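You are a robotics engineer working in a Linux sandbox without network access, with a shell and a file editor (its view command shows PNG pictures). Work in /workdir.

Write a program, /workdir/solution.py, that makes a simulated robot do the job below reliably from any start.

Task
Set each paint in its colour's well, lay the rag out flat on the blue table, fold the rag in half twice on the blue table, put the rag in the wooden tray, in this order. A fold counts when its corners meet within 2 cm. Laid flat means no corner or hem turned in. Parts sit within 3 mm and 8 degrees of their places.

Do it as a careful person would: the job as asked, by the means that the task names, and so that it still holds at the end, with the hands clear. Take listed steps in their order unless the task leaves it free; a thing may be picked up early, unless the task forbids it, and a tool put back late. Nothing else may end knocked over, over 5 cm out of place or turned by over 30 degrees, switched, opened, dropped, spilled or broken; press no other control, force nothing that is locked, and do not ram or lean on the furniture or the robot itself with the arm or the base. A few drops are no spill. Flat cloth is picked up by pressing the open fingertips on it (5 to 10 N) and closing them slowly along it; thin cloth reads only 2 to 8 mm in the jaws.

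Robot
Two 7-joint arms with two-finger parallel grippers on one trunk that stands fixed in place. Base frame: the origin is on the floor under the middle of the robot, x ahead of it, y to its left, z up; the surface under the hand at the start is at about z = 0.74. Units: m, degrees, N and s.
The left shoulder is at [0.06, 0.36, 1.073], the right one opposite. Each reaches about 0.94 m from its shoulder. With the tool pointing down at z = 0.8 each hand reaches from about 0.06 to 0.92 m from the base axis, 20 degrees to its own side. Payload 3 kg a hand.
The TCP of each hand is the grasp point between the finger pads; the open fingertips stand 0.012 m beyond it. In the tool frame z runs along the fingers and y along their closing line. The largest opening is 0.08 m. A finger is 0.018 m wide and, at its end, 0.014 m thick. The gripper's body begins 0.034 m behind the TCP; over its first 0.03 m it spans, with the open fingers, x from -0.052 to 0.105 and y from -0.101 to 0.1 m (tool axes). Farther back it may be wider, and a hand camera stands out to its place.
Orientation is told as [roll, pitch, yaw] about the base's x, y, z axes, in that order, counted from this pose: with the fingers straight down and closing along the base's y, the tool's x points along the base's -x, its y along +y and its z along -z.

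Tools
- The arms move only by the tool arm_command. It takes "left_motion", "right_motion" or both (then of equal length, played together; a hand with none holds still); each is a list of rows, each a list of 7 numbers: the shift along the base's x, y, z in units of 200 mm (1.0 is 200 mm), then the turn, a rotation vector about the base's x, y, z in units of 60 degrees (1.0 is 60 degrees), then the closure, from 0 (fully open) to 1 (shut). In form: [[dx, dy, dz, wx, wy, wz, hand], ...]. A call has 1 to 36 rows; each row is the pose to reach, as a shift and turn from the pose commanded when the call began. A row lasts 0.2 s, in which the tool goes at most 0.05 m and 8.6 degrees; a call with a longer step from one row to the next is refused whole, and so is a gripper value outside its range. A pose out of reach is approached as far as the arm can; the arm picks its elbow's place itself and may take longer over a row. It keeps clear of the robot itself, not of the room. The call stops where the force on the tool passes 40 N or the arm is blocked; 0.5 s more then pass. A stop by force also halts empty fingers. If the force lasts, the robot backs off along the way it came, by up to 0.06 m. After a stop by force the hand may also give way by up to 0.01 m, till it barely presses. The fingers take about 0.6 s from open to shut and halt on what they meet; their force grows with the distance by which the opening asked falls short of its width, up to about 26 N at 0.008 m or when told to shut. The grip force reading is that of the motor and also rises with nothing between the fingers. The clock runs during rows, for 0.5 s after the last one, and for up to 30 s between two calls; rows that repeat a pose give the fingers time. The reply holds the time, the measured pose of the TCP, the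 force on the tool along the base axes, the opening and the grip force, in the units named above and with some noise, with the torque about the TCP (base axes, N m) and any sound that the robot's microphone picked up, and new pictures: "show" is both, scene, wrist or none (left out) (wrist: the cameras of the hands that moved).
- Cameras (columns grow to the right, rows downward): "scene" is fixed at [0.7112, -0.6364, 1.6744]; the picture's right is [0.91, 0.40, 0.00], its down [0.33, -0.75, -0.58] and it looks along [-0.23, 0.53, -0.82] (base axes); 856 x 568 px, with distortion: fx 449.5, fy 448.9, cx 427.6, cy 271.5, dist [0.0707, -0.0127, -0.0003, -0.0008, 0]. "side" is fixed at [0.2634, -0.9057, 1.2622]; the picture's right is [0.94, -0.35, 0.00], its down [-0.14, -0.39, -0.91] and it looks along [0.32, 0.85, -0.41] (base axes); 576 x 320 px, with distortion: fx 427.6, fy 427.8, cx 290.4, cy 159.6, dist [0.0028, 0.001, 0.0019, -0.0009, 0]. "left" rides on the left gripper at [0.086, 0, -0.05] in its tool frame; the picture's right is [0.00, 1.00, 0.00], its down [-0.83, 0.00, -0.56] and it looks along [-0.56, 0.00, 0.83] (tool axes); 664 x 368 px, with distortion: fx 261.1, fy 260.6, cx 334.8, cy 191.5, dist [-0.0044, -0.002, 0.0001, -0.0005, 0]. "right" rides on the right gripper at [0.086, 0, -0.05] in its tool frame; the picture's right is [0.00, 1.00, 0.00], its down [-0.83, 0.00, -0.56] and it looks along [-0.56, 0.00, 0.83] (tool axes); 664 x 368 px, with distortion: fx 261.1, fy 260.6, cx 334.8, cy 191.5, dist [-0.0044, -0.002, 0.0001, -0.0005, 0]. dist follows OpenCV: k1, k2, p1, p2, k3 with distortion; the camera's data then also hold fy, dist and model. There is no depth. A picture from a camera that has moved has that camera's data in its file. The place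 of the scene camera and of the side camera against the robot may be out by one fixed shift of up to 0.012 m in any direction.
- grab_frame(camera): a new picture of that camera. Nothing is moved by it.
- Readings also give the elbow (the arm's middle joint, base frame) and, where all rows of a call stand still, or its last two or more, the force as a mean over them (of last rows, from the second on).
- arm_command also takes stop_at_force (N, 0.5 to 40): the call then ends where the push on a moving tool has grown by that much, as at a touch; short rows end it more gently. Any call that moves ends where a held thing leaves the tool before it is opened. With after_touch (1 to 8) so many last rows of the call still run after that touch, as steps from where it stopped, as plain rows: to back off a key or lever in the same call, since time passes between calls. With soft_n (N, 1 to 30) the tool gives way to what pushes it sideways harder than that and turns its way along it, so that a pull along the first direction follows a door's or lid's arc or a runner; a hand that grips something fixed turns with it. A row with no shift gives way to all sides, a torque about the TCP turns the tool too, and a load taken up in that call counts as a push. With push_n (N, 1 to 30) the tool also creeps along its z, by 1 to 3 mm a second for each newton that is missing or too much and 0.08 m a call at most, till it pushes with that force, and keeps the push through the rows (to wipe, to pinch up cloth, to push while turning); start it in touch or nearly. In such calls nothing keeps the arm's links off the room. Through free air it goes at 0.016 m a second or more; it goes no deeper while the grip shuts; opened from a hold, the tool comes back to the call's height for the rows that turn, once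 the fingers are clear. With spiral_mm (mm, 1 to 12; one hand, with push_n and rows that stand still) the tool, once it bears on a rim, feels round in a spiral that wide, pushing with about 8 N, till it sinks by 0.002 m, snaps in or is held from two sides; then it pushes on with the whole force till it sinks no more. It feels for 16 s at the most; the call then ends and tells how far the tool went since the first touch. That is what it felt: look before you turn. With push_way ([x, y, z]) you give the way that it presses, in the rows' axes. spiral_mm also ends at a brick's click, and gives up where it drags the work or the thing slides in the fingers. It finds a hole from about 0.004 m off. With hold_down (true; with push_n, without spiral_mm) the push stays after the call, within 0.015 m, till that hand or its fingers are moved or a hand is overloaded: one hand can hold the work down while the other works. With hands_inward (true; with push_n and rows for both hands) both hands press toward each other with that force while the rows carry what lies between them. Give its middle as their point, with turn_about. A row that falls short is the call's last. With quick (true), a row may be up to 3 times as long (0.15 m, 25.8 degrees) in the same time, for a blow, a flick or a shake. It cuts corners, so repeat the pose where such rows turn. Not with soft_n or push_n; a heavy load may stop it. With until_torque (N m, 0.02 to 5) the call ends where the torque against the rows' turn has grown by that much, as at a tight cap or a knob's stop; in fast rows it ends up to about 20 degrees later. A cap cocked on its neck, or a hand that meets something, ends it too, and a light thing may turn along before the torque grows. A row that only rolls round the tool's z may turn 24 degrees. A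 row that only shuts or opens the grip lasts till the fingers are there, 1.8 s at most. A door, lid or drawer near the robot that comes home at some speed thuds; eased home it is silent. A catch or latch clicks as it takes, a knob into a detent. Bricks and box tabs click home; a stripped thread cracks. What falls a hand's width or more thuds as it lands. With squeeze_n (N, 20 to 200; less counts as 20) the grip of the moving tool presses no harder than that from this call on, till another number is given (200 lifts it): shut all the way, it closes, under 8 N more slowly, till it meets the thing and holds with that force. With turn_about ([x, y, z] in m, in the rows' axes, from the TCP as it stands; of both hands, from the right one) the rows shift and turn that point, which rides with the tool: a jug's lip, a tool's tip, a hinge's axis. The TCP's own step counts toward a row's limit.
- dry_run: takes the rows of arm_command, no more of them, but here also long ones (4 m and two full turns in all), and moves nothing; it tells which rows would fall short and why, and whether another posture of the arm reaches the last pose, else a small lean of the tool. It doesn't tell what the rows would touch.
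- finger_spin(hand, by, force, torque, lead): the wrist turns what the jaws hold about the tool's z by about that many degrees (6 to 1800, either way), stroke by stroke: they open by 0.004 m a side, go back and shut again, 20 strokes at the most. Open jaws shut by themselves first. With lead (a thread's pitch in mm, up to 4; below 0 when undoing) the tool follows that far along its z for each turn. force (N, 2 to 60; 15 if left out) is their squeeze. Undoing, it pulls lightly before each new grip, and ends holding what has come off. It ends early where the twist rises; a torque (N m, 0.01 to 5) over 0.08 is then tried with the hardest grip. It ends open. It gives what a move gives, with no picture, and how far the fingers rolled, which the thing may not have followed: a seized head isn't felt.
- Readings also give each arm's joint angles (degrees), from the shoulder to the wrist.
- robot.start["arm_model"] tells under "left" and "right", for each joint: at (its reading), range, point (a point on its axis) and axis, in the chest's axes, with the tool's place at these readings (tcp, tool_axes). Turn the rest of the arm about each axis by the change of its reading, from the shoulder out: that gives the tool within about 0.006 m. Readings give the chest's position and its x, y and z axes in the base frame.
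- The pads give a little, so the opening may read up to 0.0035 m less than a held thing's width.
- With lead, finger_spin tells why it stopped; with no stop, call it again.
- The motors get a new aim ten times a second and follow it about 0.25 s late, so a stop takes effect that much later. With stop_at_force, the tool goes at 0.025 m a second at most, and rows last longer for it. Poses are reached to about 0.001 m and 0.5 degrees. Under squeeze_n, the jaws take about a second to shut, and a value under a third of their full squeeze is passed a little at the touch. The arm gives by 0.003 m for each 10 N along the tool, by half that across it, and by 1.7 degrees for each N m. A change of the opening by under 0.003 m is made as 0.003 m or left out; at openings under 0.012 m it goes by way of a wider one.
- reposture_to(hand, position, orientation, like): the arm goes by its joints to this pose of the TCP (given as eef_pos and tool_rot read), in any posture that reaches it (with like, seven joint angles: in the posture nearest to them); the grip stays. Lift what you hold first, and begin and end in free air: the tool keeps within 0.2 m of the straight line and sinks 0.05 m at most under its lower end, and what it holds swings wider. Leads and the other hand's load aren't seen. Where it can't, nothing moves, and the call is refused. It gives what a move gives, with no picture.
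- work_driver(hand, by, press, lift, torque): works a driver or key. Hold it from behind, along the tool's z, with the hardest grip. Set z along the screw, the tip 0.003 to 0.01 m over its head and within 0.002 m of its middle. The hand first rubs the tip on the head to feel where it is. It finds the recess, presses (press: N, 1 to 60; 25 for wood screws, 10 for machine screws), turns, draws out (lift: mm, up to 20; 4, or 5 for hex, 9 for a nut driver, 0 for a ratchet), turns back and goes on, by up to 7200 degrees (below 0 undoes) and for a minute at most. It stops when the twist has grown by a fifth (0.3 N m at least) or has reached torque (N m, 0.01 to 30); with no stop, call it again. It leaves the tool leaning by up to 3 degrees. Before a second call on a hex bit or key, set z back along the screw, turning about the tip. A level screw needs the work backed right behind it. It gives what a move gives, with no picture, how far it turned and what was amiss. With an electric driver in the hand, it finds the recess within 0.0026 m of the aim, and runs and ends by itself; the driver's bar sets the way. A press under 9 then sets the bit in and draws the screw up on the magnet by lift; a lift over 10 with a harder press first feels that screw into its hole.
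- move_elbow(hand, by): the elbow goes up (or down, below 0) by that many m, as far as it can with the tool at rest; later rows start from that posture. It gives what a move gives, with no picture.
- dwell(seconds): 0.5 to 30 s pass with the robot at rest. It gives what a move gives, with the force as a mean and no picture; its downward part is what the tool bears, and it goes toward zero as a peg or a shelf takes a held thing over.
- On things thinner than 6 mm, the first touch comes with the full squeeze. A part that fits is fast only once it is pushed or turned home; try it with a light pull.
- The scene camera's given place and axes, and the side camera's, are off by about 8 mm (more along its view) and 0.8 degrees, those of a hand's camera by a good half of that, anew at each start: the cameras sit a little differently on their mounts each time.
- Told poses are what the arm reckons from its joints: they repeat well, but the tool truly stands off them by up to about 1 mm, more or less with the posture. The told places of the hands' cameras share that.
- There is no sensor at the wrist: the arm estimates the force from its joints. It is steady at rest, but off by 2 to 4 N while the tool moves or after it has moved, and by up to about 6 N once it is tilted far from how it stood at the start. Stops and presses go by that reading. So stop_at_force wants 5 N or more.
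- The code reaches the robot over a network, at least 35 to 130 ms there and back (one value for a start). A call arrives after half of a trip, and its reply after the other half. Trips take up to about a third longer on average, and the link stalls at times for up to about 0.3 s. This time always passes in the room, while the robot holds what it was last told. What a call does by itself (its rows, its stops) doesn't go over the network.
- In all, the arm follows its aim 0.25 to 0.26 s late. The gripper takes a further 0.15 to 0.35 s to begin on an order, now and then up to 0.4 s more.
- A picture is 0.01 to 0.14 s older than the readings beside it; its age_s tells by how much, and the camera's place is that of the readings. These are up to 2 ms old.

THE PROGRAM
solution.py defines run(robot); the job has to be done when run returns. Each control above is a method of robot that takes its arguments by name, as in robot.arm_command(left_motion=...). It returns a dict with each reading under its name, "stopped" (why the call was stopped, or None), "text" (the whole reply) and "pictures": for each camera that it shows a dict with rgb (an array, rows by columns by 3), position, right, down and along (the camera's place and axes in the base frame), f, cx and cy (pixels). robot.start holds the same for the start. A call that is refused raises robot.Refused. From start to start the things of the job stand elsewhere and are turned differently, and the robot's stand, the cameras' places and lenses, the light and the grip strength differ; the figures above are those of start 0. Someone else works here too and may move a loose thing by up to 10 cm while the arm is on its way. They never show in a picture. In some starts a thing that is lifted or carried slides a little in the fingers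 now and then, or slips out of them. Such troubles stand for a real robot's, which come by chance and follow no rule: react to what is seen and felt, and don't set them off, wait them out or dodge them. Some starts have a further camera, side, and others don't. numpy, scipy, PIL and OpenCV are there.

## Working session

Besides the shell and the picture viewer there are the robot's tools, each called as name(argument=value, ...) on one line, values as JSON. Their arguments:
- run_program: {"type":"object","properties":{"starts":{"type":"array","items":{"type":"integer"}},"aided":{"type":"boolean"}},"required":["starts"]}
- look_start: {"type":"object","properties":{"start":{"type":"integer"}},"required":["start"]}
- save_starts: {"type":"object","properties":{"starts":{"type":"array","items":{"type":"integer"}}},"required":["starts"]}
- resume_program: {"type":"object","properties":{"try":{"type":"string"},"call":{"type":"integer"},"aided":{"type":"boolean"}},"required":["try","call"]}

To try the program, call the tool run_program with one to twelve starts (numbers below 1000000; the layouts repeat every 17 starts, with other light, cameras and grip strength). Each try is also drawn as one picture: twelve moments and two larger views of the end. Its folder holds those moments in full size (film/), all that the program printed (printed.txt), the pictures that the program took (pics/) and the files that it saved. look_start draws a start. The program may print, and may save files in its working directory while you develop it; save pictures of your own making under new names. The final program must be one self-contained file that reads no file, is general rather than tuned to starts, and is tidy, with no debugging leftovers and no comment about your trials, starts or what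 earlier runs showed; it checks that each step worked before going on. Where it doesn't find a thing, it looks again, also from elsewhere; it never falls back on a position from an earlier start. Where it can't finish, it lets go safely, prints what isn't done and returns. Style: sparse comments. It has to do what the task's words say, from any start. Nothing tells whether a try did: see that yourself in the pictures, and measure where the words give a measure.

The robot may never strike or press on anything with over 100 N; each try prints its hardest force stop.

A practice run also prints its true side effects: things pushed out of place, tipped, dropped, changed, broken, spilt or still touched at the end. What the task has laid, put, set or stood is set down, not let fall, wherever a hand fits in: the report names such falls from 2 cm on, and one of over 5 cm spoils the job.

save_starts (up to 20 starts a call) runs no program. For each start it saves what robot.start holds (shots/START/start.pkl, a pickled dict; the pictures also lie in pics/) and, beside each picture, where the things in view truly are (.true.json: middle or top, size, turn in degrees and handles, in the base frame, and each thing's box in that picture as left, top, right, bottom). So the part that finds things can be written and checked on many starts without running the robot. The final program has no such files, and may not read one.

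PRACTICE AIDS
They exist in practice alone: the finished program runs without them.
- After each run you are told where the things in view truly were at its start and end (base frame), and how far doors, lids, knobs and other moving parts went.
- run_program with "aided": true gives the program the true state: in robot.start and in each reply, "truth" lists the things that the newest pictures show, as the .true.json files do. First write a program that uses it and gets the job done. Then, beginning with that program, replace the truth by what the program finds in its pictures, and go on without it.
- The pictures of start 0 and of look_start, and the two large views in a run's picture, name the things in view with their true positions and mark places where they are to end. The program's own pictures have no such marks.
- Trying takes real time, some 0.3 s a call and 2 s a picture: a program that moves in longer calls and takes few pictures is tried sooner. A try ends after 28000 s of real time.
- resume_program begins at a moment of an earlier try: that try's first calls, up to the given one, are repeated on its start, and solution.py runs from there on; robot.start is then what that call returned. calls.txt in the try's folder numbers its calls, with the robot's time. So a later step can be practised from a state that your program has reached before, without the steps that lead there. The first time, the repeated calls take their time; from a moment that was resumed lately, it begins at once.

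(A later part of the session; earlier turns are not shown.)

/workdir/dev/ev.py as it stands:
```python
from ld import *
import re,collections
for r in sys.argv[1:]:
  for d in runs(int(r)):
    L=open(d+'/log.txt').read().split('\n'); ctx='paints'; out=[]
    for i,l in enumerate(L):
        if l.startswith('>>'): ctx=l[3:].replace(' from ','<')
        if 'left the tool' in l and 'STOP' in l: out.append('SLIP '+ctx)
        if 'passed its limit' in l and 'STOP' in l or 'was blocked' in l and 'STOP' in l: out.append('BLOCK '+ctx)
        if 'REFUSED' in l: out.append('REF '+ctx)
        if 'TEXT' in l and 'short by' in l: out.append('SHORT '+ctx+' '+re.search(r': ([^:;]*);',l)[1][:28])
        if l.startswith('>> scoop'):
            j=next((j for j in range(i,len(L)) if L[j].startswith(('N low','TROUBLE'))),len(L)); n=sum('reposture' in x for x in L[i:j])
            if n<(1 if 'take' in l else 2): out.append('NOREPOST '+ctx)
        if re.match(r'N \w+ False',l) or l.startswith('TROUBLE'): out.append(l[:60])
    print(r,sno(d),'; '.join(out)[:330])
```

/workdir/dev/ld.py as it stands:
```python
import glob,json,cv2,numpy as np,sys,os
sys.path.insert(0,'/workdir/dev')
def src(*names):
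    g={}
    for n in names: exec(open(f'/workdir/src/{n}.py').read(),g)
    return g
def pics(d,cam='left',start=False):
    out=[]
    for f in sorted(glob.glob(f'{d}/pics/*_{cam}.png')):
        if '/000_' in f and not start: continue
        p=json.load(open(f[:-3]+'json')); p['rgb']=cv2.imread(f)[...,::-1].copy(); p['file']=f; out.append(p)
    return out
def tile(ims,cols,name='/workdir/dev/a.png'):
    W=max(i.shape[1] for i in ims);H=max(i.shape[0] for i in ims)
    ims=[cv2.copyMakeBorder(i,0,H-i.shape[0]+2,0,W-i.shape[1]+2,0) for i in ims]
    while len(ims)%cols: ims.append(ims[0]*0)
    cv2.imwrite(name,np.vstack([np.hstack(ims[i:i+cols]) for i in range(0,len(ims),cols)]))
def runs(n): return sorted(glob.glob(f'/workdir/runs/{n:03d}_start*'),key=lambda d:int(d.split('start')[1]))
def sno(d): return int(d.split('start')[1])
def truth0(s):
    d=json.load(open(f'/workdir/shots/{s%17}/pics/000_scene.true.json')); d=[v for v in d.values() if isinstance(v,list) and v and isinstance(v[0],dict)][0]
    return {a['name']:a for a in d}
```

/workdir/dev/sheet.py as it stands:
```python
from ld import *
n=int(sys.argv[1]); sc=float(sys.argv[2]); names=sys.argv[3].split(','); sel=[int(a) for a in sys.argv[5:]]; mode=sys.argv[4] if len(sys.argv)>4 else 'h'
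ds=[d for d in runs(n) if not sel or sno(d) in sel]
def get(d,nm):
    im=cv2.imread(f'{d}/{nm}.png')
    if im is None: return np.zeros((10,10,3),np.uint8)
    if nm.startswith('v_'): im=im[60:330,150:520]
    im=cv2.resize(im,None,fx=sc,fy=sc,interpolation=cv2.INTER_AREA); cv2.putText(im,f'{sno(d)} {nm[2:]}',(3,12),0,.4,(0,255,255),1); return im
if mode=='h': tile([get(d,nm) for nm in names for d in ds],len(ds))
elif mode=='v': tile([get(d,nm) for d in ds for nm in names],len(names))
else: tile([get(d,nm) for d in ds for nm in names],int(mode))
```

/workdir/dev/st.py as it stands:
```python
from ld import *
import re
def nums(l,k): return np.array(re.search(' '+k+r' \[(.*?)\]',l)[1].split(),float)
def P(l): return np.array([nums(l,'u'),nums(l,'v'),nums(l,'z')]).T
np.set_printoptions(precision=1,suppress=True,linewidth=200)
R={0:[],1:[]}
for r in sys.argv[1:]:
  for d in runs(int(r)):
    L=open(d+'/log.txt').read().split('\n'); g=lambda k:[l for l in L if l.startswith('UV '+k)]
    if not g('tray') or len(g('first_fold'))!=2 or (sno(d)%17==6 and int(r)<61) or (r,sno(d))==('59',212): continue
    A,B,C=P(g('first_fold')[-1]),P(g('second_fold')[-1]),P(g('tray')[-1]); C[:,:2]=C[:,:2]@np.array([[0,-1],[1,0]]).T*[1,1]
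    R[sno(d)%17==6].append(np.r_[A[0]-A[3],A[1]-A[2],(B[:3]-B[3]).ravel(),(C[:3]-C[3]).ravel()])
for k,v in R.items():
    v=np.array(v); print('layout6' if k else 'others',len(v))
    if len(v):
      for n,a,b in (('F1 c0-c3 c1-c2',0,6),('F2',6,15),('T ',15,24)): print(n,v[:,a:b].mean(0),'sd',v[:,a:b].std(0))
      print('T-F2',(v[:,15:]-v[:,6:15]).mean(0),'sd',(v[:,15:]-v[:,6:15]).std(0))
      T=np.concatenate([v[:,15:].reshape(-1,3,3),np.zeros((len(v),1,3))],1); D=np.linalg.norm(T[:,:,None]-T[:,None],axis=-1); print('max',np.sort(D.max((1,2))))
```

run_program(starts=[40,74,295,312,329,346,234,235,236,237,241,242], aided=true)

```text
start 40: the program ran to its end; ended at 433 s after 246 calls; force stops 0; side effects: none; picture: runs/065_start40/film.png
truly, at the start (base frame, m): enamel palette middle [0.499, 0.372, 0.745], turned 59.0 degrees; paint pan middle [0.314, 0.455, 0.751], turned -86.0 degrees; paint pan middle [0.32, 0.362, 0.751], turned -81.0 degrees; paint pan middle [0.307, 0.548, 0.751], turned -91.0 degrees; paint pan middle [0.31, 0.501, 0.751], turned -81.0 degrees; paint pan middle [0.317, 0.409, 0.751], turned -91.0 degrees; rag middle [0.467, 0.144, 0.75], its own corners [[0.325, 0.244, 0.741], [0.329, 0.07, 0.744], [0.614, 0.023, 0.741], [0.604, 0.236, 0.741]], 59% lying open; blue table top [0.595, 0.14, 0.74], turned 90.0 degrees; cloth tray top [0.512, -0.154, 0.745], turned -74.0 degrees; wooden tray middle [0.512, -0.154, 0.755], turned -74.0 degrees; grey paint tray middle [0.314, 0.455, 0.745], turned -86.0 degrees
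truly, at the end (base frame, m): enamel palette middle [0.499, 0.372, 0.745], turned 59.0 degrees; paint pan middle [0.314, 0.455, 0.751], turned -86.0 degrees; paint pan middle [0.32, 0.362, 0.751], turned -81.0 degrees; paint pan middle [0.307, 0.548, 0.751], turned -91.0 degrees; paint pan middle [0.31, 0.501, 0.751], turned -81.0 degrees; paint pan middle [0.317, 0.409, 0.751], turned -91.0 degrees; rag middle [0.483, -0.103, 0.763], its own corners [[0.403, -0.041, 0.769], [0.434, -0.21, 0.774], [0.496, -0.116, 0.747], [0.365, -0.129, 0.741]], 33% lying open; blue table top [0.595, 0.14, 0.74], turned 90.0 degrees; cloth tray top [0.513, -0.156, 0.745], turned -74.0 degrees; grey paint tray middle [0.314, 0.455, 0.745], turned -86.0 degrees; wooden tray middle [0.513, -0.156, 0.755], turned -74.0 degrees
Stopped: the rag doesn't lie folded inside the tray
Not done: put the rag in the wooden tray

start 74: the program ran to its end; ended at 604 s after 308 calls; force stops 4, the hardest at 40 N; side effects: none; picture: runs/065_start74/film.png
truly, at the start (base frame, m): enamel palette middle [0.499, 0.372, 0.745], turned 59.0 degrees; paint pan middle [0.314, 0.455, 0.751], turned -86.0 degrees; paint pan middle [0.321, 0.362, 0.751], turned -81.0 degrees; paint pan middle [0.307, 0.547, 0.751], turned -91.0 degrees; paint pan middle [0.31, 0.501, 0.751], turned -81.0 degrees; paint pan middle [0.317, 0.408, 0.751], turned -91.0 degrees; rag middle [0.467, 0.144, 0.75], its own corners [[0.326, 0.244, 0.741], [0.329, 0.07, 0.744], [0.614, 0.023, 0.741], [0.604, 0.235, 0.741]], 59% lying open; blue table top [0.595, 0.14, 0.74], turned 90.0 degrees; cloth tray top [0.512, -0.154, 0.745], turned -74.0 degrees; wooden tray middle [0.512, -0.154,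 0.755], turned -74.0 degrees; grey paint tray middle [0.314, 0.455, 0.745], turned -86.0 degrees
truly, at the end (base frame, m): enamel palette middle [0.499, 0.372, 0.745], turned 59.0 degrees; paint pan middle [0.314, 0.455, 0.751], turned -86.0 degrees; paint pan middle [0.321, 0.362, 0.751], turned -81.0 degrees; paint pan middle [0.307, 0.547, 0.751], turned -91.0 degrees; paint pan middle [0.31, 0.501, 0.751], turned -81.0 degrees; paint pan middle [0.317, 0.408, 0.751], turned -91.0 degrees; rag middle [0.623, 0.044, 0.749], its own corners [[0.644, -0.147, 0.756], [0.664, 0.071, 0.741], [0.6, 0.045, 0.751], [0.455, -0.022, 0.741]], 49% lying open; blue table top [0.595, 0.14, 0.74], turned 90.0 degrees; cloth tray top [0.508, -0.157, 0.745], turned -74.0 degrees; grey paint tray middle [0.314, 0.455, 0.745], turned -86.0 degrees; wooden tray middle [0.508, -0.157, 0.755], turned -74.0 degrees
Stopped: the rag doesn't lie flat
Not done: lay the rag flat, fold the rag twice, put the rag in the wooden tray

start 295: the program ran to its end; ended at 431 s after 242 calls; force stops 0; side effects: none; picture: runs/065_start295/film.png
truly, at the start (base frame, m): enamel palette middle [0.499, 0.372, 0.745], turned 59.0 degrees; paint pan middle [0.314, 0.455, 0.751], turned -86.0 degrees; paint pan middle [0.321, 0.362, 0.751], turned -81.0 degrees; paint pan middle [0.307, 0.547, 0.751], turned -91.0 degrees; paint pan middle [0.31, 0.501, 0.751], turned -81.0 degrees; paint pan middle [0.317, 0.408, 0.751], turned -91.0 degrees; rag middle [0.467, 0.144, 0.75], its own corners [[0.326, 0.244, 0.741], [0.329, 0.07, 0.744], [0.614, 0.023, 0.741], [0.604, 0.235, 0.741]], 59% lying open; blue table top [0.595, 0.14, 0.74], turned 90.0 degrees;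 cloth tray top [0.512, -0.154, 0.745], turned -74.0 degrees; wooden tray middle [0.512, -0.154, 0.755], turned -74.0 degrees; grey paint tray middle [0.314, 0.455, 0.745], turned -86.0 degrees
truly, at the end (base frame, m): enamel palette middle [0.499, 0.372, 0.745], turned 59.0 degrees; paint pan middle [0.314, 0.455, 0.751], turned -86.0 degrees; paint pan middle [0.321, 0.362, 0.751], turned -81.0 degrees; paint pan middle [0.307, 0.547, 0.751], turned -91.0 degrees; paint pan middle [0.31, 0.501, 0.751], turned -81.0 degrees; paint pan middle [0.317, 0.408, 0.751], turned -91.0 degrees; rag middle [0.507, -0.166, 0.749], its own corners [[0.452, -0.263, 0.755], [0.459, -0.263, 0.756], [0.458, -0.252, 0.756], [0.455, -0.261, 0.746]], 27% lying open; blue table top [0.595, 0.14, 0.74], turned 90.0 degrees; cloth tray top [0.511, -0.159, 0.745], turned -73.0 degrees; grey paint tray middle [0.314, 0.455, 0.745], turned -86.0 degrees; wooden tray middle [0.511, -0.159, 0.755], turned -73.0 degrees
Done

start 312: the program ran to its end; ended at 543 s after 299 calls; force stops 0; side effects: none; picture: runs/065_start312/film.png
truly, at the start (base frame, m): enamel palette middle [0.499, 0.372, 0.745], turned 59.0 degrees; paint pan middle [0.314, 0.455, 0.751], turned -86.0 degrees; paint pan middle [0.32, 0.362, 0.751], turned -81.0 degrees; paint pan middle [0.307, 0.548, 0.751], turned -91.0 degrees; paint pan middle [0.31, 0.501, 0.751], turned -81.0 degrees; paint pan middle [0.317, 0.409, 0.751], turned -91.0 degrees; rag middle [0.467, 0.144, 0.75], its own corners [[0.325, 0.244, 0.741], [0.329, 0.07, 0.744], [0.614, 0.023, 0.741], [0.604, 0.236, 0.741]], 59% lying open; blue table top [0.595, 0.14, 0.74], turned 90.0 degrees; cloth tray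 top [0.512, -0.154, 0.745], turned -74.0 degrees; wooden tray middle [0.512, -0.154, 0.755], turned -74.0 degrees; grey paint tray middle [0.314, 0.455, 0.745], turned -86.0 degrees
truly, at the end (base frame, m): enamel palette middle [0.499, 0.372, 0.745], turned 59.0 degrees; paint pan middle [0.314, 0.455, 0.751], turned -86.0 degrees; paint pan middle [0.32, 0.362, 0.751], turned -81.0 degrees; paint pan middle [0.307, 0.548, 0.751], turned -91.0 degrees; paint pan middle [0.31, 0.501, 0.751], turned -81.0 degrees; paint pan middle [0.317, 0.409, 0.751], turned -91.0 degrees; rag middle [0.526, -0.15, 0.752], its own corners [[0.465, -0.259, 0.754], [0.579, -0.1, 0.748], [0.469, -0.238, 0.753], [0.456, -0.258, 0.746]], 30% lying open; blue table top [0.595, 0.14, 0.74], turned 90.0 degrees; cloth tray top [0.515, -0.152, 0.745], turned -74.0 degrees; grey paint tray middle [0.314, 0.455, 0.745], turned -86.0 degrees; wooden tray middle [0.515, -0.152, 0.755], turned -74.0 degrees
Stopped: the rag doesn't lie folded inside the tray
Not done: put the rag in the wooden tray

start 329: the program ran to its end; ended at 432 s after 242 calls; force stops 0; side effects: none; picture: runs/065_start329/film.png
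truly, at the start (base frame, m): enamel palette middle [0.499, 0.372, 0.745], turned 59.0 degrees; paint pan middle [0.314, 0.455, 0.751], turned -86.0 degrees; paint pan middle [0.32, 0.362, 0.751], turned -81.0 degrees; paint pan middle [0.307, 0.548, 0.751], turned -91.0 degrees; paint pan middle [0.31, 0.501, 0.751], turned -81.0 degrees; paint pan middle [0.317, 0.409, 0.751], turned -91.0 degrees; rag middle [0.467, 0.144, 0.75], its own corners [[0.325, 0.244, 0.741], [0.329, 0.07, 0.744], [0.614, 0.023, 0.741], [0.604, 0.236, 0.741]], 59% lying open; blue table top [0.595, 0.14, 0.74], turned 90.0 degrees; cloth tray top [0.512, -0.154, 0.745], turned -74.0 degrees; wooden tray middle [0.512, -0.154, 0.755], turned -74.0 degrees; grey paint tray middle [0.314, 0.455, 0.745], turned -86.0 degrees
truly, at the end (base frame, m): enamel palette middle [0.499, 0.372, 0.745], turned 59.0 degrees; paint pan middle [0.314, 0.455, 0.751], turned -86.0 degrees; paint pan middle [0.32, 0.362, 0.751], turned -81.0 degrees; paint pan middle [0.307, 0.548, 0.751], turned -91.0 degrees; paint pan middle [0.31, 0.501, 0.751], turned -81.0 degrees; paint pan middle [0.317, 0.409, 0.751], turned -91.0 degrees; rag middle [0.514, -0.154, 0.75], its own corners [[0.447, -0.25, 0.75], [0.468, -0.257, 0.754], [0.468, -0.241, 0.757], [0.474, -0.227, 0.747]], 28% lying open; blue table top [0.595, 0.14, 0.74], turned 90.0 degrees; cloth tray top [0.514, -0.151, 0.745], turned -74.0 degrees; grey paint tray middle [0.314, 0.455, 0.745], turned -86.0 degrees; wooden tray middle [0.514, -0.151, 0.755], turned -74.0 degrees
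Done

start 346: the program ran to its end; ended at 440 s after 242 calls; force stops 0; side effects: none; picture: runs/065_start346/film.png
truly, at the start (base frame, m): enamel palette middle [0.499, 0.372, 0.745], turned 59.0 degrees; paint pan middle [0.314, 0.455, 0.751], turned -86.0 degrees; paint pan middle [0.32, 0.362, 0.751], turned -81.0 degrees; paint pan middle [0.307, 0.548, 0.751], turned -91.0 degrees; paint pan middle [0.31, 0.501, 0.751], turned -81.0 degrees; paint pan middle [0.317, 0.409, 0.751], turned -91.0 degrees; rag middle [0.467, 0.144, 0.75], its own corners [[0.325, 0.244, 0.741], [0.329, 0.07, 0.744], [0.614, 0.023, 0.741], [0.604, 0.236, 0.741]], 59% lying open; blue table top [0.595, 0.14, 0.74], turned 90.0 degrees; cloth tray top [0.512, -0.154, 0.745], turned -74.0 degrees; wooden tray middle [0.512, -0.154, 0.755], turned -74.0 degrees; grey paint tray middle [0.314, 0.455, 0.745], turned -86.0 degrees
truly, at the end (base frame, m): enamel palette middle [0.499, 0.372, 0.745], turned 59.0 degrees; paint pan middle [0.314, 0.455, 0.751], turned -86.0 degrees; paint pan middle [0.32, 0.362, 0.751], turned -81.0 degrees; paint pan middle [0.307, 0.548, 0.751], turned -91.0 degrees; paint pan middle [0.31, 0.501, 0.751], turned -81.0 degrees; paint pan middle [0.317, 0.409, 0.751], turned -91.0 degrees; rag middle [0.509, -0.171, 0.75], its own corners [[0.457, -0.267, 0.748], [0.466, -0.264, 0.75], [0.45, -0.258, 0.758], [0.45, -0.27, 0.746]], 28% lying open; blue table top [0.595, 0.14, 0.74], turned 90.0 degrees; cloth tray top [0.508, -0.162, 0.745], turned -74.0 degrees; grey paint tray middle [0.314, 0.455, 0.745], turned -86.0 degrees; wooden tray middle [0.508, -0.162, 0.755], turned -74.0 degrees
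Done

start 234: the program ran to its end; ended at 591 s after 347 calls; force stops 0; side effects: none; picture: runs/065_start234/film.png
truly, at the start (base frame, m): enamel palette middle [0.62, 0.31, 0.745], turned 88.0 degrees; paint pan middle [0.469, 0.421, 0.751], turned -76.0 degrees; paint pan middle [0.491, 0.33, 0.751], turned -71.0 degrees; paint pan middle [0.447, 0.511, 0.751], turned -81.0 degrees; paint pan middle [0.458, 0.466, 0.751], turned -71.0 degrees; paint pan middle [0.48, 0.375, 0.751], turned -81.0 degrees; rag middle [0.567, 0.094, 0.75], its own corners [[0.425, 0.194, 0.741], [0.429, 0.02, 0.744], [0.714, -0.027, 0.741], [0.704, 0.185, 0.741]], 59% lying open; blue table top [0.695, 0.09, 0.74], turned 90.0 degrees; cloth tray top [0.642, -0.185, 0.745], turned -96.0 degrees; wooden tray middle [0.642, -0.185, 0.755], turned -96.0 degrees; grey paint tray middle [0.469, 0.421, 0.745], turned -76.0 degrees
truly, at the end (base frame, m): enamel palette middle [0.625, 0.309, 0.745], turned 87.0 degrees; paint pan middle [0.611, 0.223, 0.752], turned -94.0 degrees; paint pan middle [0.613, 0.267, 0.752], turned -93.0 degrees; paint pan middle [0.616, 0.309, 0.752], turned -93.0 degrees; paint pan middle [0.618, 0.353, 0.752], turned -93.0 degrees; paint pan middle [0.62, 0.395, 0.752], turned -93.0 degrees; rag middle [0.638, -0.188, 0.75], its own corners [[0.554, -0.256, 0.752], [0.558, -0.256, 0.753], [0.553, -0.248, 0.76], [0.55, -0.258, 0.746]], 27% lying open; blue table top [0.695, 0.09, 0.74], turned 90.0 degrees; cloth tray top [0.646, -0.18, 0.745], turned -96.0 degrees; grey paint tray middle [0.469, 0.421, 0.745], turned -76.0 degrees; wooden tray middle [0.646, -0.18, 0.755], turned -96.0 degrees
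Done

start 235: the program ran to its end; ended at 582 s after 312 calls; force stops 0; side effects: none; picture: runs/065_start235/film.png
truly, at the start (base frame, m): enamel palette middle [0.63, 0.506, 0.745], turned 105.0 degrees; paint pan middle [0.443, 0.534, 0.751], turned -98.0 degrees; paint pan middle [0.429, 0.442, 0.751], turned -93.0 degrees; paint pan middle [0.456, 0.626, 0.751], turned -103.0 degrees; paint pan middle [0.449, 0.58, 0.751], turned -93.0 degrees; paint pan middle [0.436, 0.488, 0.751], turned -103.0 degrees; rag middle [0.567, 0.245, 0.752], its own corners [[0.426, 0.344, 0.741], [0.43, 0.169, 0.744], [0.705, 0.124, 0.741], [0.703, 0.336, 0.741]], 57% lying open; blue table top [0.695, 0.24, 0.74], turned 90.0 degrees; cloth tray top [0.544, 0.02, 0.745], turned -88.0 degrees; grey paint tray middle [0.443, 0.534, 0.745], turned -98.0 degrees; wooden tray middle [0.544, 0.02, 0.755], turned -88.0 degrees
truly, at the end (base frame, m): enamel palette middle [0.629, 0.507, 0.745], turned 105.0 degrees; paint pan middle [0.641, 0.422, 0.752], turned -76.0 degrees; paint pan middle [0.63, 0.463, 0.752], turned -75.0 degrees; paint pan middle [0.619, 0.505, 0.752], turned -75.0 degrees; paint pan middle [0.609, 0.546, 0.752], turned -76.0 degrees; paint pan middle [0.598, 0.588, 0.752], turned -75.0 degrees; rag middle [0.537, 0.013, 0.751], its own corners [[0.465, -0.069, 0.747], [0.464, -0.063, 0.751], [0.461, -0.062, 0.758], [0.46, -0.063, 0.746]], 26% lying open; blue table top [0.695, 0.24, 0.74], turned 90.0 degrees; cloth tray top [0.542, 0.025, 0.745], turned -88.0 degrees; grey paint tray middle [0.443, 0.534, 0.745], turned -98.0 degrees
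Done

start 236: the program ran to its end; ended at 545 s after 307 calls; force stops 0; side effects: none; picture: runs/065_start236/film.png
truly, at the start (base frame, m): enamel palette middle [0.669, 0.414, 0.745], turned 155.0 degrees; paint pan middle [0.461, 0.435, 0.751], turned -89.0 degrees; paint pan middle [0.462, 0.342, 0.751], turned -84.0 degrees; paint pan middle [0.459, 0.527, 0.751], turned -94.0 degrees; paint pan middle [0.46, 0.481, 0.751], turned -84.0 degrees; paint pan middle [0.461, 0.388, 0.751], turned -94.0 degrees; rag middle [0.617, 0.145, 0.752], its own corners [[0.476, 0.244, 0.741], [0.479, 0.07, 0.744], [0.754, 0.023, 0.741], [0.753, 0.237, 0.741]], 57% lying open; blue table top [0.745, 0.14, 0.74], turned 90.0 degrees; cloth tray top [0.635, -0.104, 0.745], turned -63.0 degrees; wooden tray middle [0.635, -0.104, 0.755], turned -63.0 degrees; grey paint tray middle [0.461, 0.435, 0.745], turned -89.0 degrees
truly, at the end (base frame, m): enamel palette middle [0.669, 0.415, 0.745], turned 155.0 degrees; paint pan middle [0.743, 0.37, 0.752], turned -24.0 degrees; paint pan middle [0.704, 0.388, 0.752], turned -25.0 degrees; paint pan middle [0.666, 0.406, 0.752], turned -25.0 degrees; paint pan middle [0.626, 0.424, 0.752], turned -25.0 degrees; paint pan middle [0.587, 0.442, 0.752], turned -24.0 degrees; rag middle [0.625, -0.113, 0.75], its own corners [[0.597, -0.218, 0.748], [0.596, -0.216, 0.752], [0.593, -0.213, 0.759], [0.596, -0.216, 0.746]], 27% lying open; blue table top [0.745, 0.14, 0.74], turned 90.0 degrees; cloth tray top [0.629, -0.106, 0.745], turned -63.0 degrees; grey paint tray middle [0.461, 0.435, 0.745], turned -89.0 degrees; wooden tray middle [0.629, -0.106, 0.755], turned -63.0 degrees
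Done

start 237: the program ran to its end; ended at 677 s after 398 calls; force stops 0; side effects: none; picture: runs/065_start237/film.png
truly, at the start (base frame, m): enamel palette middle [0.633, 0.579, 0.745], turned -103.0 degrees; paint pan middle [0.483, 0.574, 0.751], turned -86.0 degrees; paint pan middle [0.49, 0.481, 0.751], turned -81.0 degrees; paint pan middle [0.476, 0.666, 0.751], turned -91.0 degrees; paint pan middle [0.479, 0.62, 0.751], turned -81.0 degrees; paint pan middle [0.486, 0.527, 0.751], turned -91.0 degrees; rag middle [0.616, 0.246, 0.754], its own corners [[0.476, 0.337, 0.741], [0.481, 0.172, 0.746], [0.752, 0.115, 0.741], [0.751, 0.337, 0.741]], 57% lying open; blue table top [0.745, 0.24, 0.74], turned 90.0 degrees; cloth tray top [0.59, 0.034, 0.745], turned -67.0 degrees; grey paint tray middle [0.483, 0.574, 0.745], turned -86.0 degrees; wooden tray middle [0.59, 0.034, 0.755], turned -67.0 degrees
truly, at the end (base frame, m): enamel palette middle [0.632, 0.578, 0.745], turned -103.0 degrees; paint pan middle [0.66, 0.66, 0.752], turned -103.0 degrees; paint pan middle [0.651, 0.618, 0.752], turned -103.0 degrees; paint pan middle [0.641, 0.576, 0.752], turned -103.0 degrees; paint pan middle [0.632, 0.534, 0.752], turned -102.0 degrees; paint pan middle [0.622, 0.492, 0.752], turned -103.0 degrees; rag middle [0.548, 0.206, 0.749], its own corners [[0.386, 0.324, 0.741], [0.396, 0.094, 0.743], [0.664, 0.17, 0.741], [0.678, 0.298, 0.75]], 55% lying open; blue table top [0.745, 0.24, 0.74], turned 90.0 degrees; cloth tray top [0.588, 0.041, 0.745], turned -67.0 degrees; grey paint tray middle [0.483, 0.574, 0.745], turned -86.0 degrees
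Stopped: the rag doesn't lie flat
Not done: lay the rag flat, fold the rag twice, put the rag in the wooden tray

start 241: the program ran to its end; ended at 554 s after 309 calls; force stops 0; side effects: none; picture: runs/065_start241/film.png
truly, at the start (base frame, m): enamel palette middle [0.725, 0.496, 0.745], turned 147.0 degrees; paint pan middle [0.518, 0.484, 0.751], turned -90.0 degrees; paint pan middle [0.518, 0.391, 0.751], turned -85.0 degrees; paint pan middle [0.518, 0.577, 0.751], turned -95.0 degrees; paint pan middle [0.518, 0.531, 0.751], turned -85.0 degrees; paint pan middle [0.518, 0.438, 0.751], turned -95.0 degrees; rag middle [0.667, 0.194, 0.75], its own corners [[0.525, 0.294, 0.741], [0.529, 0.12, 0.744], [0.814, 0.073, 0.741], [0.804, 0.286, 0.741]], 59% lying open; blue table top [0.795, 0.19, 0.74], turned 90.0 degrees; cloth tray top [0.716, -0.063, 0.745], turned -87.0 degrees; grey paint tray middle [0.518, 0.484, 0.745], turned -90.0 degrees; wooden tray middle [0.716, -0.063, 0.755], turned -87.0 degrees
truly, at the end (base frame, m): enamel palette middle [0.725, 0.497, 0.745], turned 147.0 degrees; paint pan middle [0.791, 0.442, 0.752], turned -33.0 degrees; paint pan middle [0.756, 0.465, 0.752], turned -32.0 degrees; paint pan middle [0.719, 0.488, 0.752], turned -33.0 degrees; paint pan middle [0.684, 0.511, 0.752], turned -33.0 degrees; paint pan middle [0.647, 0.535, 0.752], turned -33.0 degrees; rag middle [0.705, -0.07, 0.751], its own corners [[0.627, -0.148, 0.749], [0.639, -0.153, 0.753], [0.637, -0.146, 0.761], [0.628, -0.146, 0.746]], 27% lying open; blue table top [0.795, 0.19, 0.74], turned 90.0 degrees; cloth tray top [0.712, -0.063, 0.745], turned -88.0 degrees; grey paint tray middle [0.518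, 0.484, 0.745], turned -90.0 degrees
Done

start 242: the program ran to its end; ended at 575 s after 313 calls; force stops 0; side effects: none; picture: runs/065_start242/film.png
truly, at the start (base frame, m): enamel palette middle [0.721, 0.623, 0.745], turned 96.0 degrees; paint pan middle [0.531, 0.595, 0.751], turned -88.0 degrees; paint pan middle [0.535, 0.502, 0.751], turned -83.0 degrees; paint pan middle [0.527, 0.688, 0.751], turned -93.0 degrees; paint pan middle [0.529, 0.641, 0.751], turned -83.0 degrees; paint pan middle [0.533, 0.549, 0.751], turned -93.0 degrees; rag middle [0.667, 0.294, 0.75], its own corners [[0.525, 0.394, 0.741], [0.529, 0.22, 0.744], [0.814, 0.173, 0.741], [0.804, 0.386, 0.741]], 59% lying open; blue table top [0.795, 0.29, 0.74], turned 90.0 degrees; cloth tray top [0.633, 0.043, 0.745], turned -120.0 degrees; wooden tray middle [0.633, 0.043, 0.755], turned -120.0 degrees; grey paint tray middle [0.531, 0.595, 0.745], turned -88.0 degrees
truly, at the end (base frame, m): enamel palette middle [0.721, 0.623, 0.745], turned 96.0 degrees; paint pan middle [0.719, 0.536, 0.752], turned -84.0 degrees; paint pan middle [0.716, 0.579, 0.752], turned -84.0 degrees; paint pan middle [0.711, 0.622, 0.752], turned -84.0 degrees; paint pan middle [0.707, 0.665, 0.752], turned -84.0 degrees; paint pan middle [0.703, 0.707, 0.752], turned -84.0 degrees; rag middle [0.62, 0.034, 0.75], its own corners [[0.513, 0.006, 0.75], [0.516, 0.006, 0.752], [0.518, 0.009, 0.757], [0.516, 0.01, 0.746]], 27% lying open; blue table top [0.795, 0.29, 0.74], turned 90.0 degrees; cloth tray top [0.632, 0.041, 0.745], turned -120.0 degrees; grey paint tray middle [0.531, 0.595, 0.745], turned -88.0 degrees
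Done
```

```bash
cd /workdir/dev; python ev.py 65; python st.py 65; python f3.py 2 65 | sort -k4,4n | cut -c1-170; grep -h 'N low' ../runs/065_start{40,74,295,312,329,346}/log.txt | paste -sd' '
```

```text
65 40 N in_tray False [219 200]; TROUBLE the rag doesn't lie folded inside the tray
65 74 N second_fold False; BLOCK look<draw_on_table; BLOCK look<draw_on_table; BLOCK look<draw_on_table; BLOCK look<draw_on_table; TROUBLE the rag doesn't lie flat
65 234 SLIP paints
65 235 
65 236 
65 237 SLIP look<lay_flat; TROUBLE the rag doesn't lie flat
65 241 
65 242 
65 295 
65 312 N shut_second_fold1 False 0.0798 0.08; N in_tray False [202 169]; TROUBLE the rag doesn't lie folded inside the tray
65 329 
65 346 
others 5
F1 c0-c3 c1-c2 [-2.4  0.4  6.  -1.6  0.6  2.4] sd [2.4 1.4 5.  2.2 2.4 0.8]
F2 [ 1.2  2.   2.6  4.6  3.   7.2  0.2  0.6 12.8] sd [1.3 2.3 3.2 2.7 3.2 2.9 2.6 2.6 1.7]
T  [ 2.4  1.4  2.8  1.6  4.6  5.8 -3.2  2.  12.8] sd [2.7 2.2 1.7 3.6 4.1 0.7 3.8 3.7 1.2]
T-F2 [ 1.2 -0.6  0.2 -3.   1.6 -1.4 -3.4  1.4  0. ] sd [1.3 2.1 1.7 2.1 2.3 2.2 1.9 2.8 0.6]
max [11.1 13.7 14.2 16.7 17.2]
layout6 5
F1 c0-c3 c1-c2 [ 1.4  0.8 11.  -1.8 -2.2  3.2] sd [13.7  5.5  4.2  8.   2.9  2.3]
F2 [ 2.2 -2.   8.2 -4.  29.   8.2 -1.6  3.6 13.4] sd [ 5.7 13.4  4.3 38.1 49.5  5.9 10.   8.3  5.4]
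T  [-11.4  11.    9.6   1.6  45.2  11.6   0.2  32.    9. ] sd [32.3 35.1  8.6 69.6 63.  11.6 14.6 56.2  2.2]
T-F2 [-13.6  13.    1.4   5.6  16.2   3.4   1.8  28.4  -4.4] sd [34.8 31.1 11.4 35.7 21.  13.7  6.2 49.7  6.2]
max [ 13.2  18.8  35.5 172.  201. ]
65 295 low 17 oh 21 true  22, 19 gap 2.8 2.4 tip  10, 20 held x  -9, -6 z  18, 12 | far seen-true  -2 shift   1,  0   7,  9 | land-tip  31, 23 d   3, -5 dy   4,  6
65 329 low 17 oh 22 true  23, 16 gap 2.7 2.7 tip  10, 20 held x -11, -5 z  18,  7 | far seen-true  13 shift   0,  1   8, 10 | land-tip  41, 27 d  26, 12 dy -13,-10
65 346 low 17 oh 21 true  22, 21 gap 2.2 2.0 tip  10, 20 held x  -9, -5 z  18, 10 | far seen-true  -2 shift   0,  0   6,  7 | land-tip  30, 20 d   1, -9 dy  17,  4
65  40 low 18 oh 20 true  21, 21 gap 2.3 2.3 tip   9, 20 held x -11,  4 z  20, -8 | far seen-true  13 shift   0,  0   6, 11 | land-tip  40, 21 d  27,  8 dy  11, 16
65  74 low 18 oh 22 true  21, 22 gap 2.6 2.0 tip  10, 20 held x  -9, -8 z  17, 14 | far seen-true  -4 shift   0,  0   7, 11 | land-tip  45, 39 d  13,  7 dy  26, 27
65 312 low 18 oh 20 true  23, 20 gap 2.2 2.5 tip  10, 20 held x  -6, -1 z  15,  3 | far seen-true  -2 shift   1,  1   5,  6 | land-tip -50, 13 d -77,-14 dy 126,  2
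65 234 low 42 oh 15 true  18, 15 gap 2.5 2.7 tip   8, 16 held x -14, -8 z  15,  8 | far seen-true  -3 shift   0,  0  -5, -3 | land-tip  31, 24 d   3, -4 dy   5, -1
65 235 low 42 oh 17 true  16, 19 gap 2.6 2.7 tip   8, 17 held x -12,-13 z  12, 12 | far seen-true  -1 shift   0,  0  -2, -1 | land-tip  29, 27 d   1, -1 dy   1, -2
65 236 low 42 oh 18 true  19, 20 gap 2.8 2.8 tip   8, 16 held x -15,-13 z  16, 13 | far seen-true   0 shift   0,  0  -5, -5 | land-tip  35, 30 d   6,  1 dy   2,  2
65 241 low 42 oh 18 true  20, 18 gap 2.6 2.9 tip   7, 16 held x -15,-12 z  16, 11 | far seen-true   2 shift   0,  0 -46,-45 | land-tip  34, 29 d   9,  4 dy   8,  5
65 242 low 42 oh 18 true  18, 20 gap 2.6 2.9 tip   8, 16 held x -14,-13 z  14, 12 | far seen-true   3 shift   1,  0 -50,-50 | land-tip  29, 26 d   4,  1 dy  -1, -1
N low 19 [22 22] N low 18 [21 20] N low 42 [27] N low 18 [22 22] N low 18 [24 22] N low 18 [22 23] N low 17 [22 21] N low 42 [27] N low 18 [21 22] N low 17 [22 23] N low 18 [22 20] N low 42 [27] N low 18 [22 22] N low 17 [23 22] N low 42 [27] N low 18 [22 21] N low 17 [23 21] N low 42 [27]
```

```bash
cd /workdir/dev && grep -E '^(N |UV|SEE|TROUBLE|TRAY)|left the tool' ../runs/065_start237/log.txt | cut -c1-150 | head -50; ls ../runs/065_start237/t_* | xargs -n1 basename | paste -sd' '; python sheet.py 65 0.6 t_draw_on_table1,t_draw_near1,t_draw_on_table2,t_draw_near2,t_draw_on_table3,t_draw_on_table4,t_draw_on_table5,t_draw_on_table6,t_draw_on_table7,t_lay_flat1,t_lay_flat2,t_lay_flat3 4 237
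```

```text
TRAY [589  40] -67 (array([-1,  6]), -0.3)
N table 395 lane 24 end -456
TRAY [589  39] -67 (array([-1,  5]), -0.3)
TRAY [ 601 -310] -90 (array([-1,  5]), 0.0)
SEE draw_on_table1 u [139 133 403 447] v [ 135  -98 -215   92] size [322 330] angle -7.3 area 0.815
UV draw_on_table1 u [138 130 400 446] v [ 135  -96 -218   90] z [1 5 1 1] max 439 top 33 open 0.84
SEE draw_near1 u [137 133 416 387] v [ 134  -99 -199  108] size [292 338] angle -1.3 area 0.746
UV draw_near1 u [136 130 414 386] v [ 135  -96 -199  109] z [1 5 1 1] max 434 top 30 open 0.78
SEE draw_on_table2 u [ 90  88 397 390] v [ 200 -115 -132  167] size [330 321] angle -3.3 area 0.938
UV draw_on_table2 u [ 89  87 397 371] v [ 200 -114 -130  150] z [ 1  5  2 12] max 451 top 12 open 0.98
SEE lay_flat1 u [ 40  40 355 350] v [ 189 -131 -140  154] size [336 322] angle -3.3 area 0.959
UV lay_flat1 u [ 39  39 353 327] v [ 189 -129 -139  144] z [ 1  5  1 13] max 454 top 13 open 1.0
SEE lay_flat2 u [ 45  31 344 359] v [ 180 -137 -137  151] size [327 318] angle -1.1 area 0.932
UV lay_flat2 u [ 44  29 343 329] v [ 180 -137 -137  146] z [1 4 1 8] max 435 top 8 open 0.96
SEE lay_flat3 u [ 42  31 348 358] v [ 182 -136 -140  150] size [325 324] angle -2.0 area 0.953
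UV lay_flat3 u [ 42  30 347 329] v [ 183 -136 -140  146] z [1 4 1 8] max 444 top 8 open 1.0
N dent 1
SEE lay_flat4 u [ 19  19 337 338] v [ 172 -147 -139  150] size [326 322] angle 0.0 area 0.956
UV lay_flat4 u [ 18  18 335 309] v [ 173 -146 -140  145] z [1 4 1 8] max 445 top 8 open 0.99
SEE lay_flat5 u [ 27  23 334 343] v [ 172 -144 -137  154] size [326 320] angle 0.7 area 0.934
UV lay_flat5 u [ 25  22 333 314] v [ 172 -143 -137  150] z [1 4 1 8] max 436 top 8 open 0.97
SEE lay_flat6 u [ 24  24 338 343] v [ 176 -143 -138  153] size [325 322] angle 0.0 area 0.952
UV lay_flat6 u [ 23  22 337 314] v [ 175 -143 -140  149] z [1 4 1 7] max 444 top 8 open 0.99
N dent 1
    STOP stopped in row 6 (left hand): the held thing left the tool; the commanded pose is now the measured one
SEE draw_on_table3 u [ 90  90 398 395] v [ 188 -130 -128  179] size [321 323] angle 0.0 area 0.94
UV draw_on_table3 u [ 88  89 397 378] v [ 189 -129 -126  169] z [ 1  4  1 24] max 441 top 24 open 0.97
SEE lay_flat7 u [ 41  39 354 349] v [ 187 -131 -129  172] size [328 323] angle -0.2 area 0.959
UV lay_flat7 u [ 40  38 353 334] v [ 188 -131 -129  162] z [ 1  4  1 19] max 445 top 19 open 1.0
SEE lay_flat8 u [ 50  45 350 366] v [ 188 -126 -121  168] size [325 318] angle 0.0 area 0.922
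UV lay_flat8 u [ 50  43 349 339] v [ 189 -125 -121  166] z [ 1  4  1 12] max 430 top 12 open 0.96
SEE lay_flat9 u [ 47  45 361 366] v [ 192 -126 -125  167] size [325 323] angle -0.4 area 0.955
UV lay_flat9 u [ 46  43 359 338] v [ 193 -125 -125  165] z [ 1  4  1 11] max 446 top 11 open 1.0
N dent 1
SEE lay_flat10 u [ 19  18 334 340] v [ 187 -131 -128  162] size [329 321] angle -0.2 area 0.958
UV lay_flat10 u [ 18  17 333 312] v [ 188 -131 -129  160] z [ 1  4  1 11] max 446 top 11 open 0.99
SEE lay_flat11 u [ 30  25 331 346] v [ 188 -127 -121  169] size [327 316] angle 0.8 area 0.921
UV lay_flat11 u [ 28  24 330 318] v [ 188 -127 -121  166] z [ 1  4  1 13] max 432 top 13 open 0.96
SEE lay_flat12 u [ 25  25 338 344] v [ 191 -127 -125  167] size [325 321] angle -0.2 area 0.949
UV lay_flat12 u [ 25  23 337 317] v [ 192 -126 -125  165] z [ 1  4  1 13] max 444 top 13 open 0.99
N dent 1
SEE lay_flat13 u [ 19  19 335 340] v [ 186 -132 -127  163] size [328 321] angle 0.0 area 0.954
UV lay_flat13 u [ 19  18 333 311] v [ 187 -132 -127  160] z [ 1  4  1 12] max 444 top 12 open 0.98
SEE lay_flat14 u [ 29  26 333 346] v [ 188 -127 -120  169] size [326 317] angle 0.7 area 0.925
UV lay_flat14 u [ 28  25 333 318] v [ 189 -126 -121  166] z [ 1  4  1 12] max 434 top 12 open 0.97
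SEE lay_flat15 u [ 26  25 340 347] v [ 192 -127 -125  167] size [327 322] angle -0.2 area 0.956
UV lay_flat15 u [ 25  25 338 317] v [ 193 -126 -125  165] z [ 1  4  1 12] max 446 top 12 open 1.0
N dent 2
SEE lay_flat16 u [ 18  20 335 340] v [ 187 -132 -127  164] size [329 321] angle 0.2 area 0.957
UV lay_flat16 u [ 17  19 334 311] v [ 187 -130 -126  161] z [ 1  4  1 11] max 445 top 11 open 0.99
t_draw_near1.png t_draw_on_table1.png t_draw_on_table2.png t_draw_on_table3.png t_lay_flat1.png t_lay_flat10.png t_lay_flat11.png t_lay_flat12.png t_lay_flat13.png t_lay_flat14.png t_lay_flat15.png t_lay_flat16.png t_lay_flat17.png t_lay_flat18.png t_lay_flat2.png t_lay_flat3.png t_lay_flat4.png t_lay_flat5.png t_lay_flat6.png t_lay_flat7.png t_lay_flat8.png t_lay_flat9.png[ WARN:0@0.018] global loadsave.cpp:275 findDecoder imread_('/workdir/runs/065_start237/t_draw_near2.png'): can't open/read file: check file path/integrity
[ WARN:0@0.022] global loadsave.cpp:275 findDecoder imread_('/workdir/runs/065_start237/t_draw_on_table4.png'): can't open/read file: check file path/integrity
[ WARN:0@0.022] global loadsave.cpp:275 findDecoder imread_('/workdir/runs/065_start237/t_draw_on_table5.png'): can't open/read file: check file path/integrity
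[ WARN:0@0.022] global loadsave.cpp:275 findDecoder imread_('/workdir/runs/065_start237/t_draw_on_table6.png'): can't open/read file: check file path/integrity
[ WARN:0@0.022] global loadsave.cpp:275 findDecoder imread_('/workdir/runs/065_start237/t_draw_on_table7.png'): can't open/read file: check file path/integrity
```

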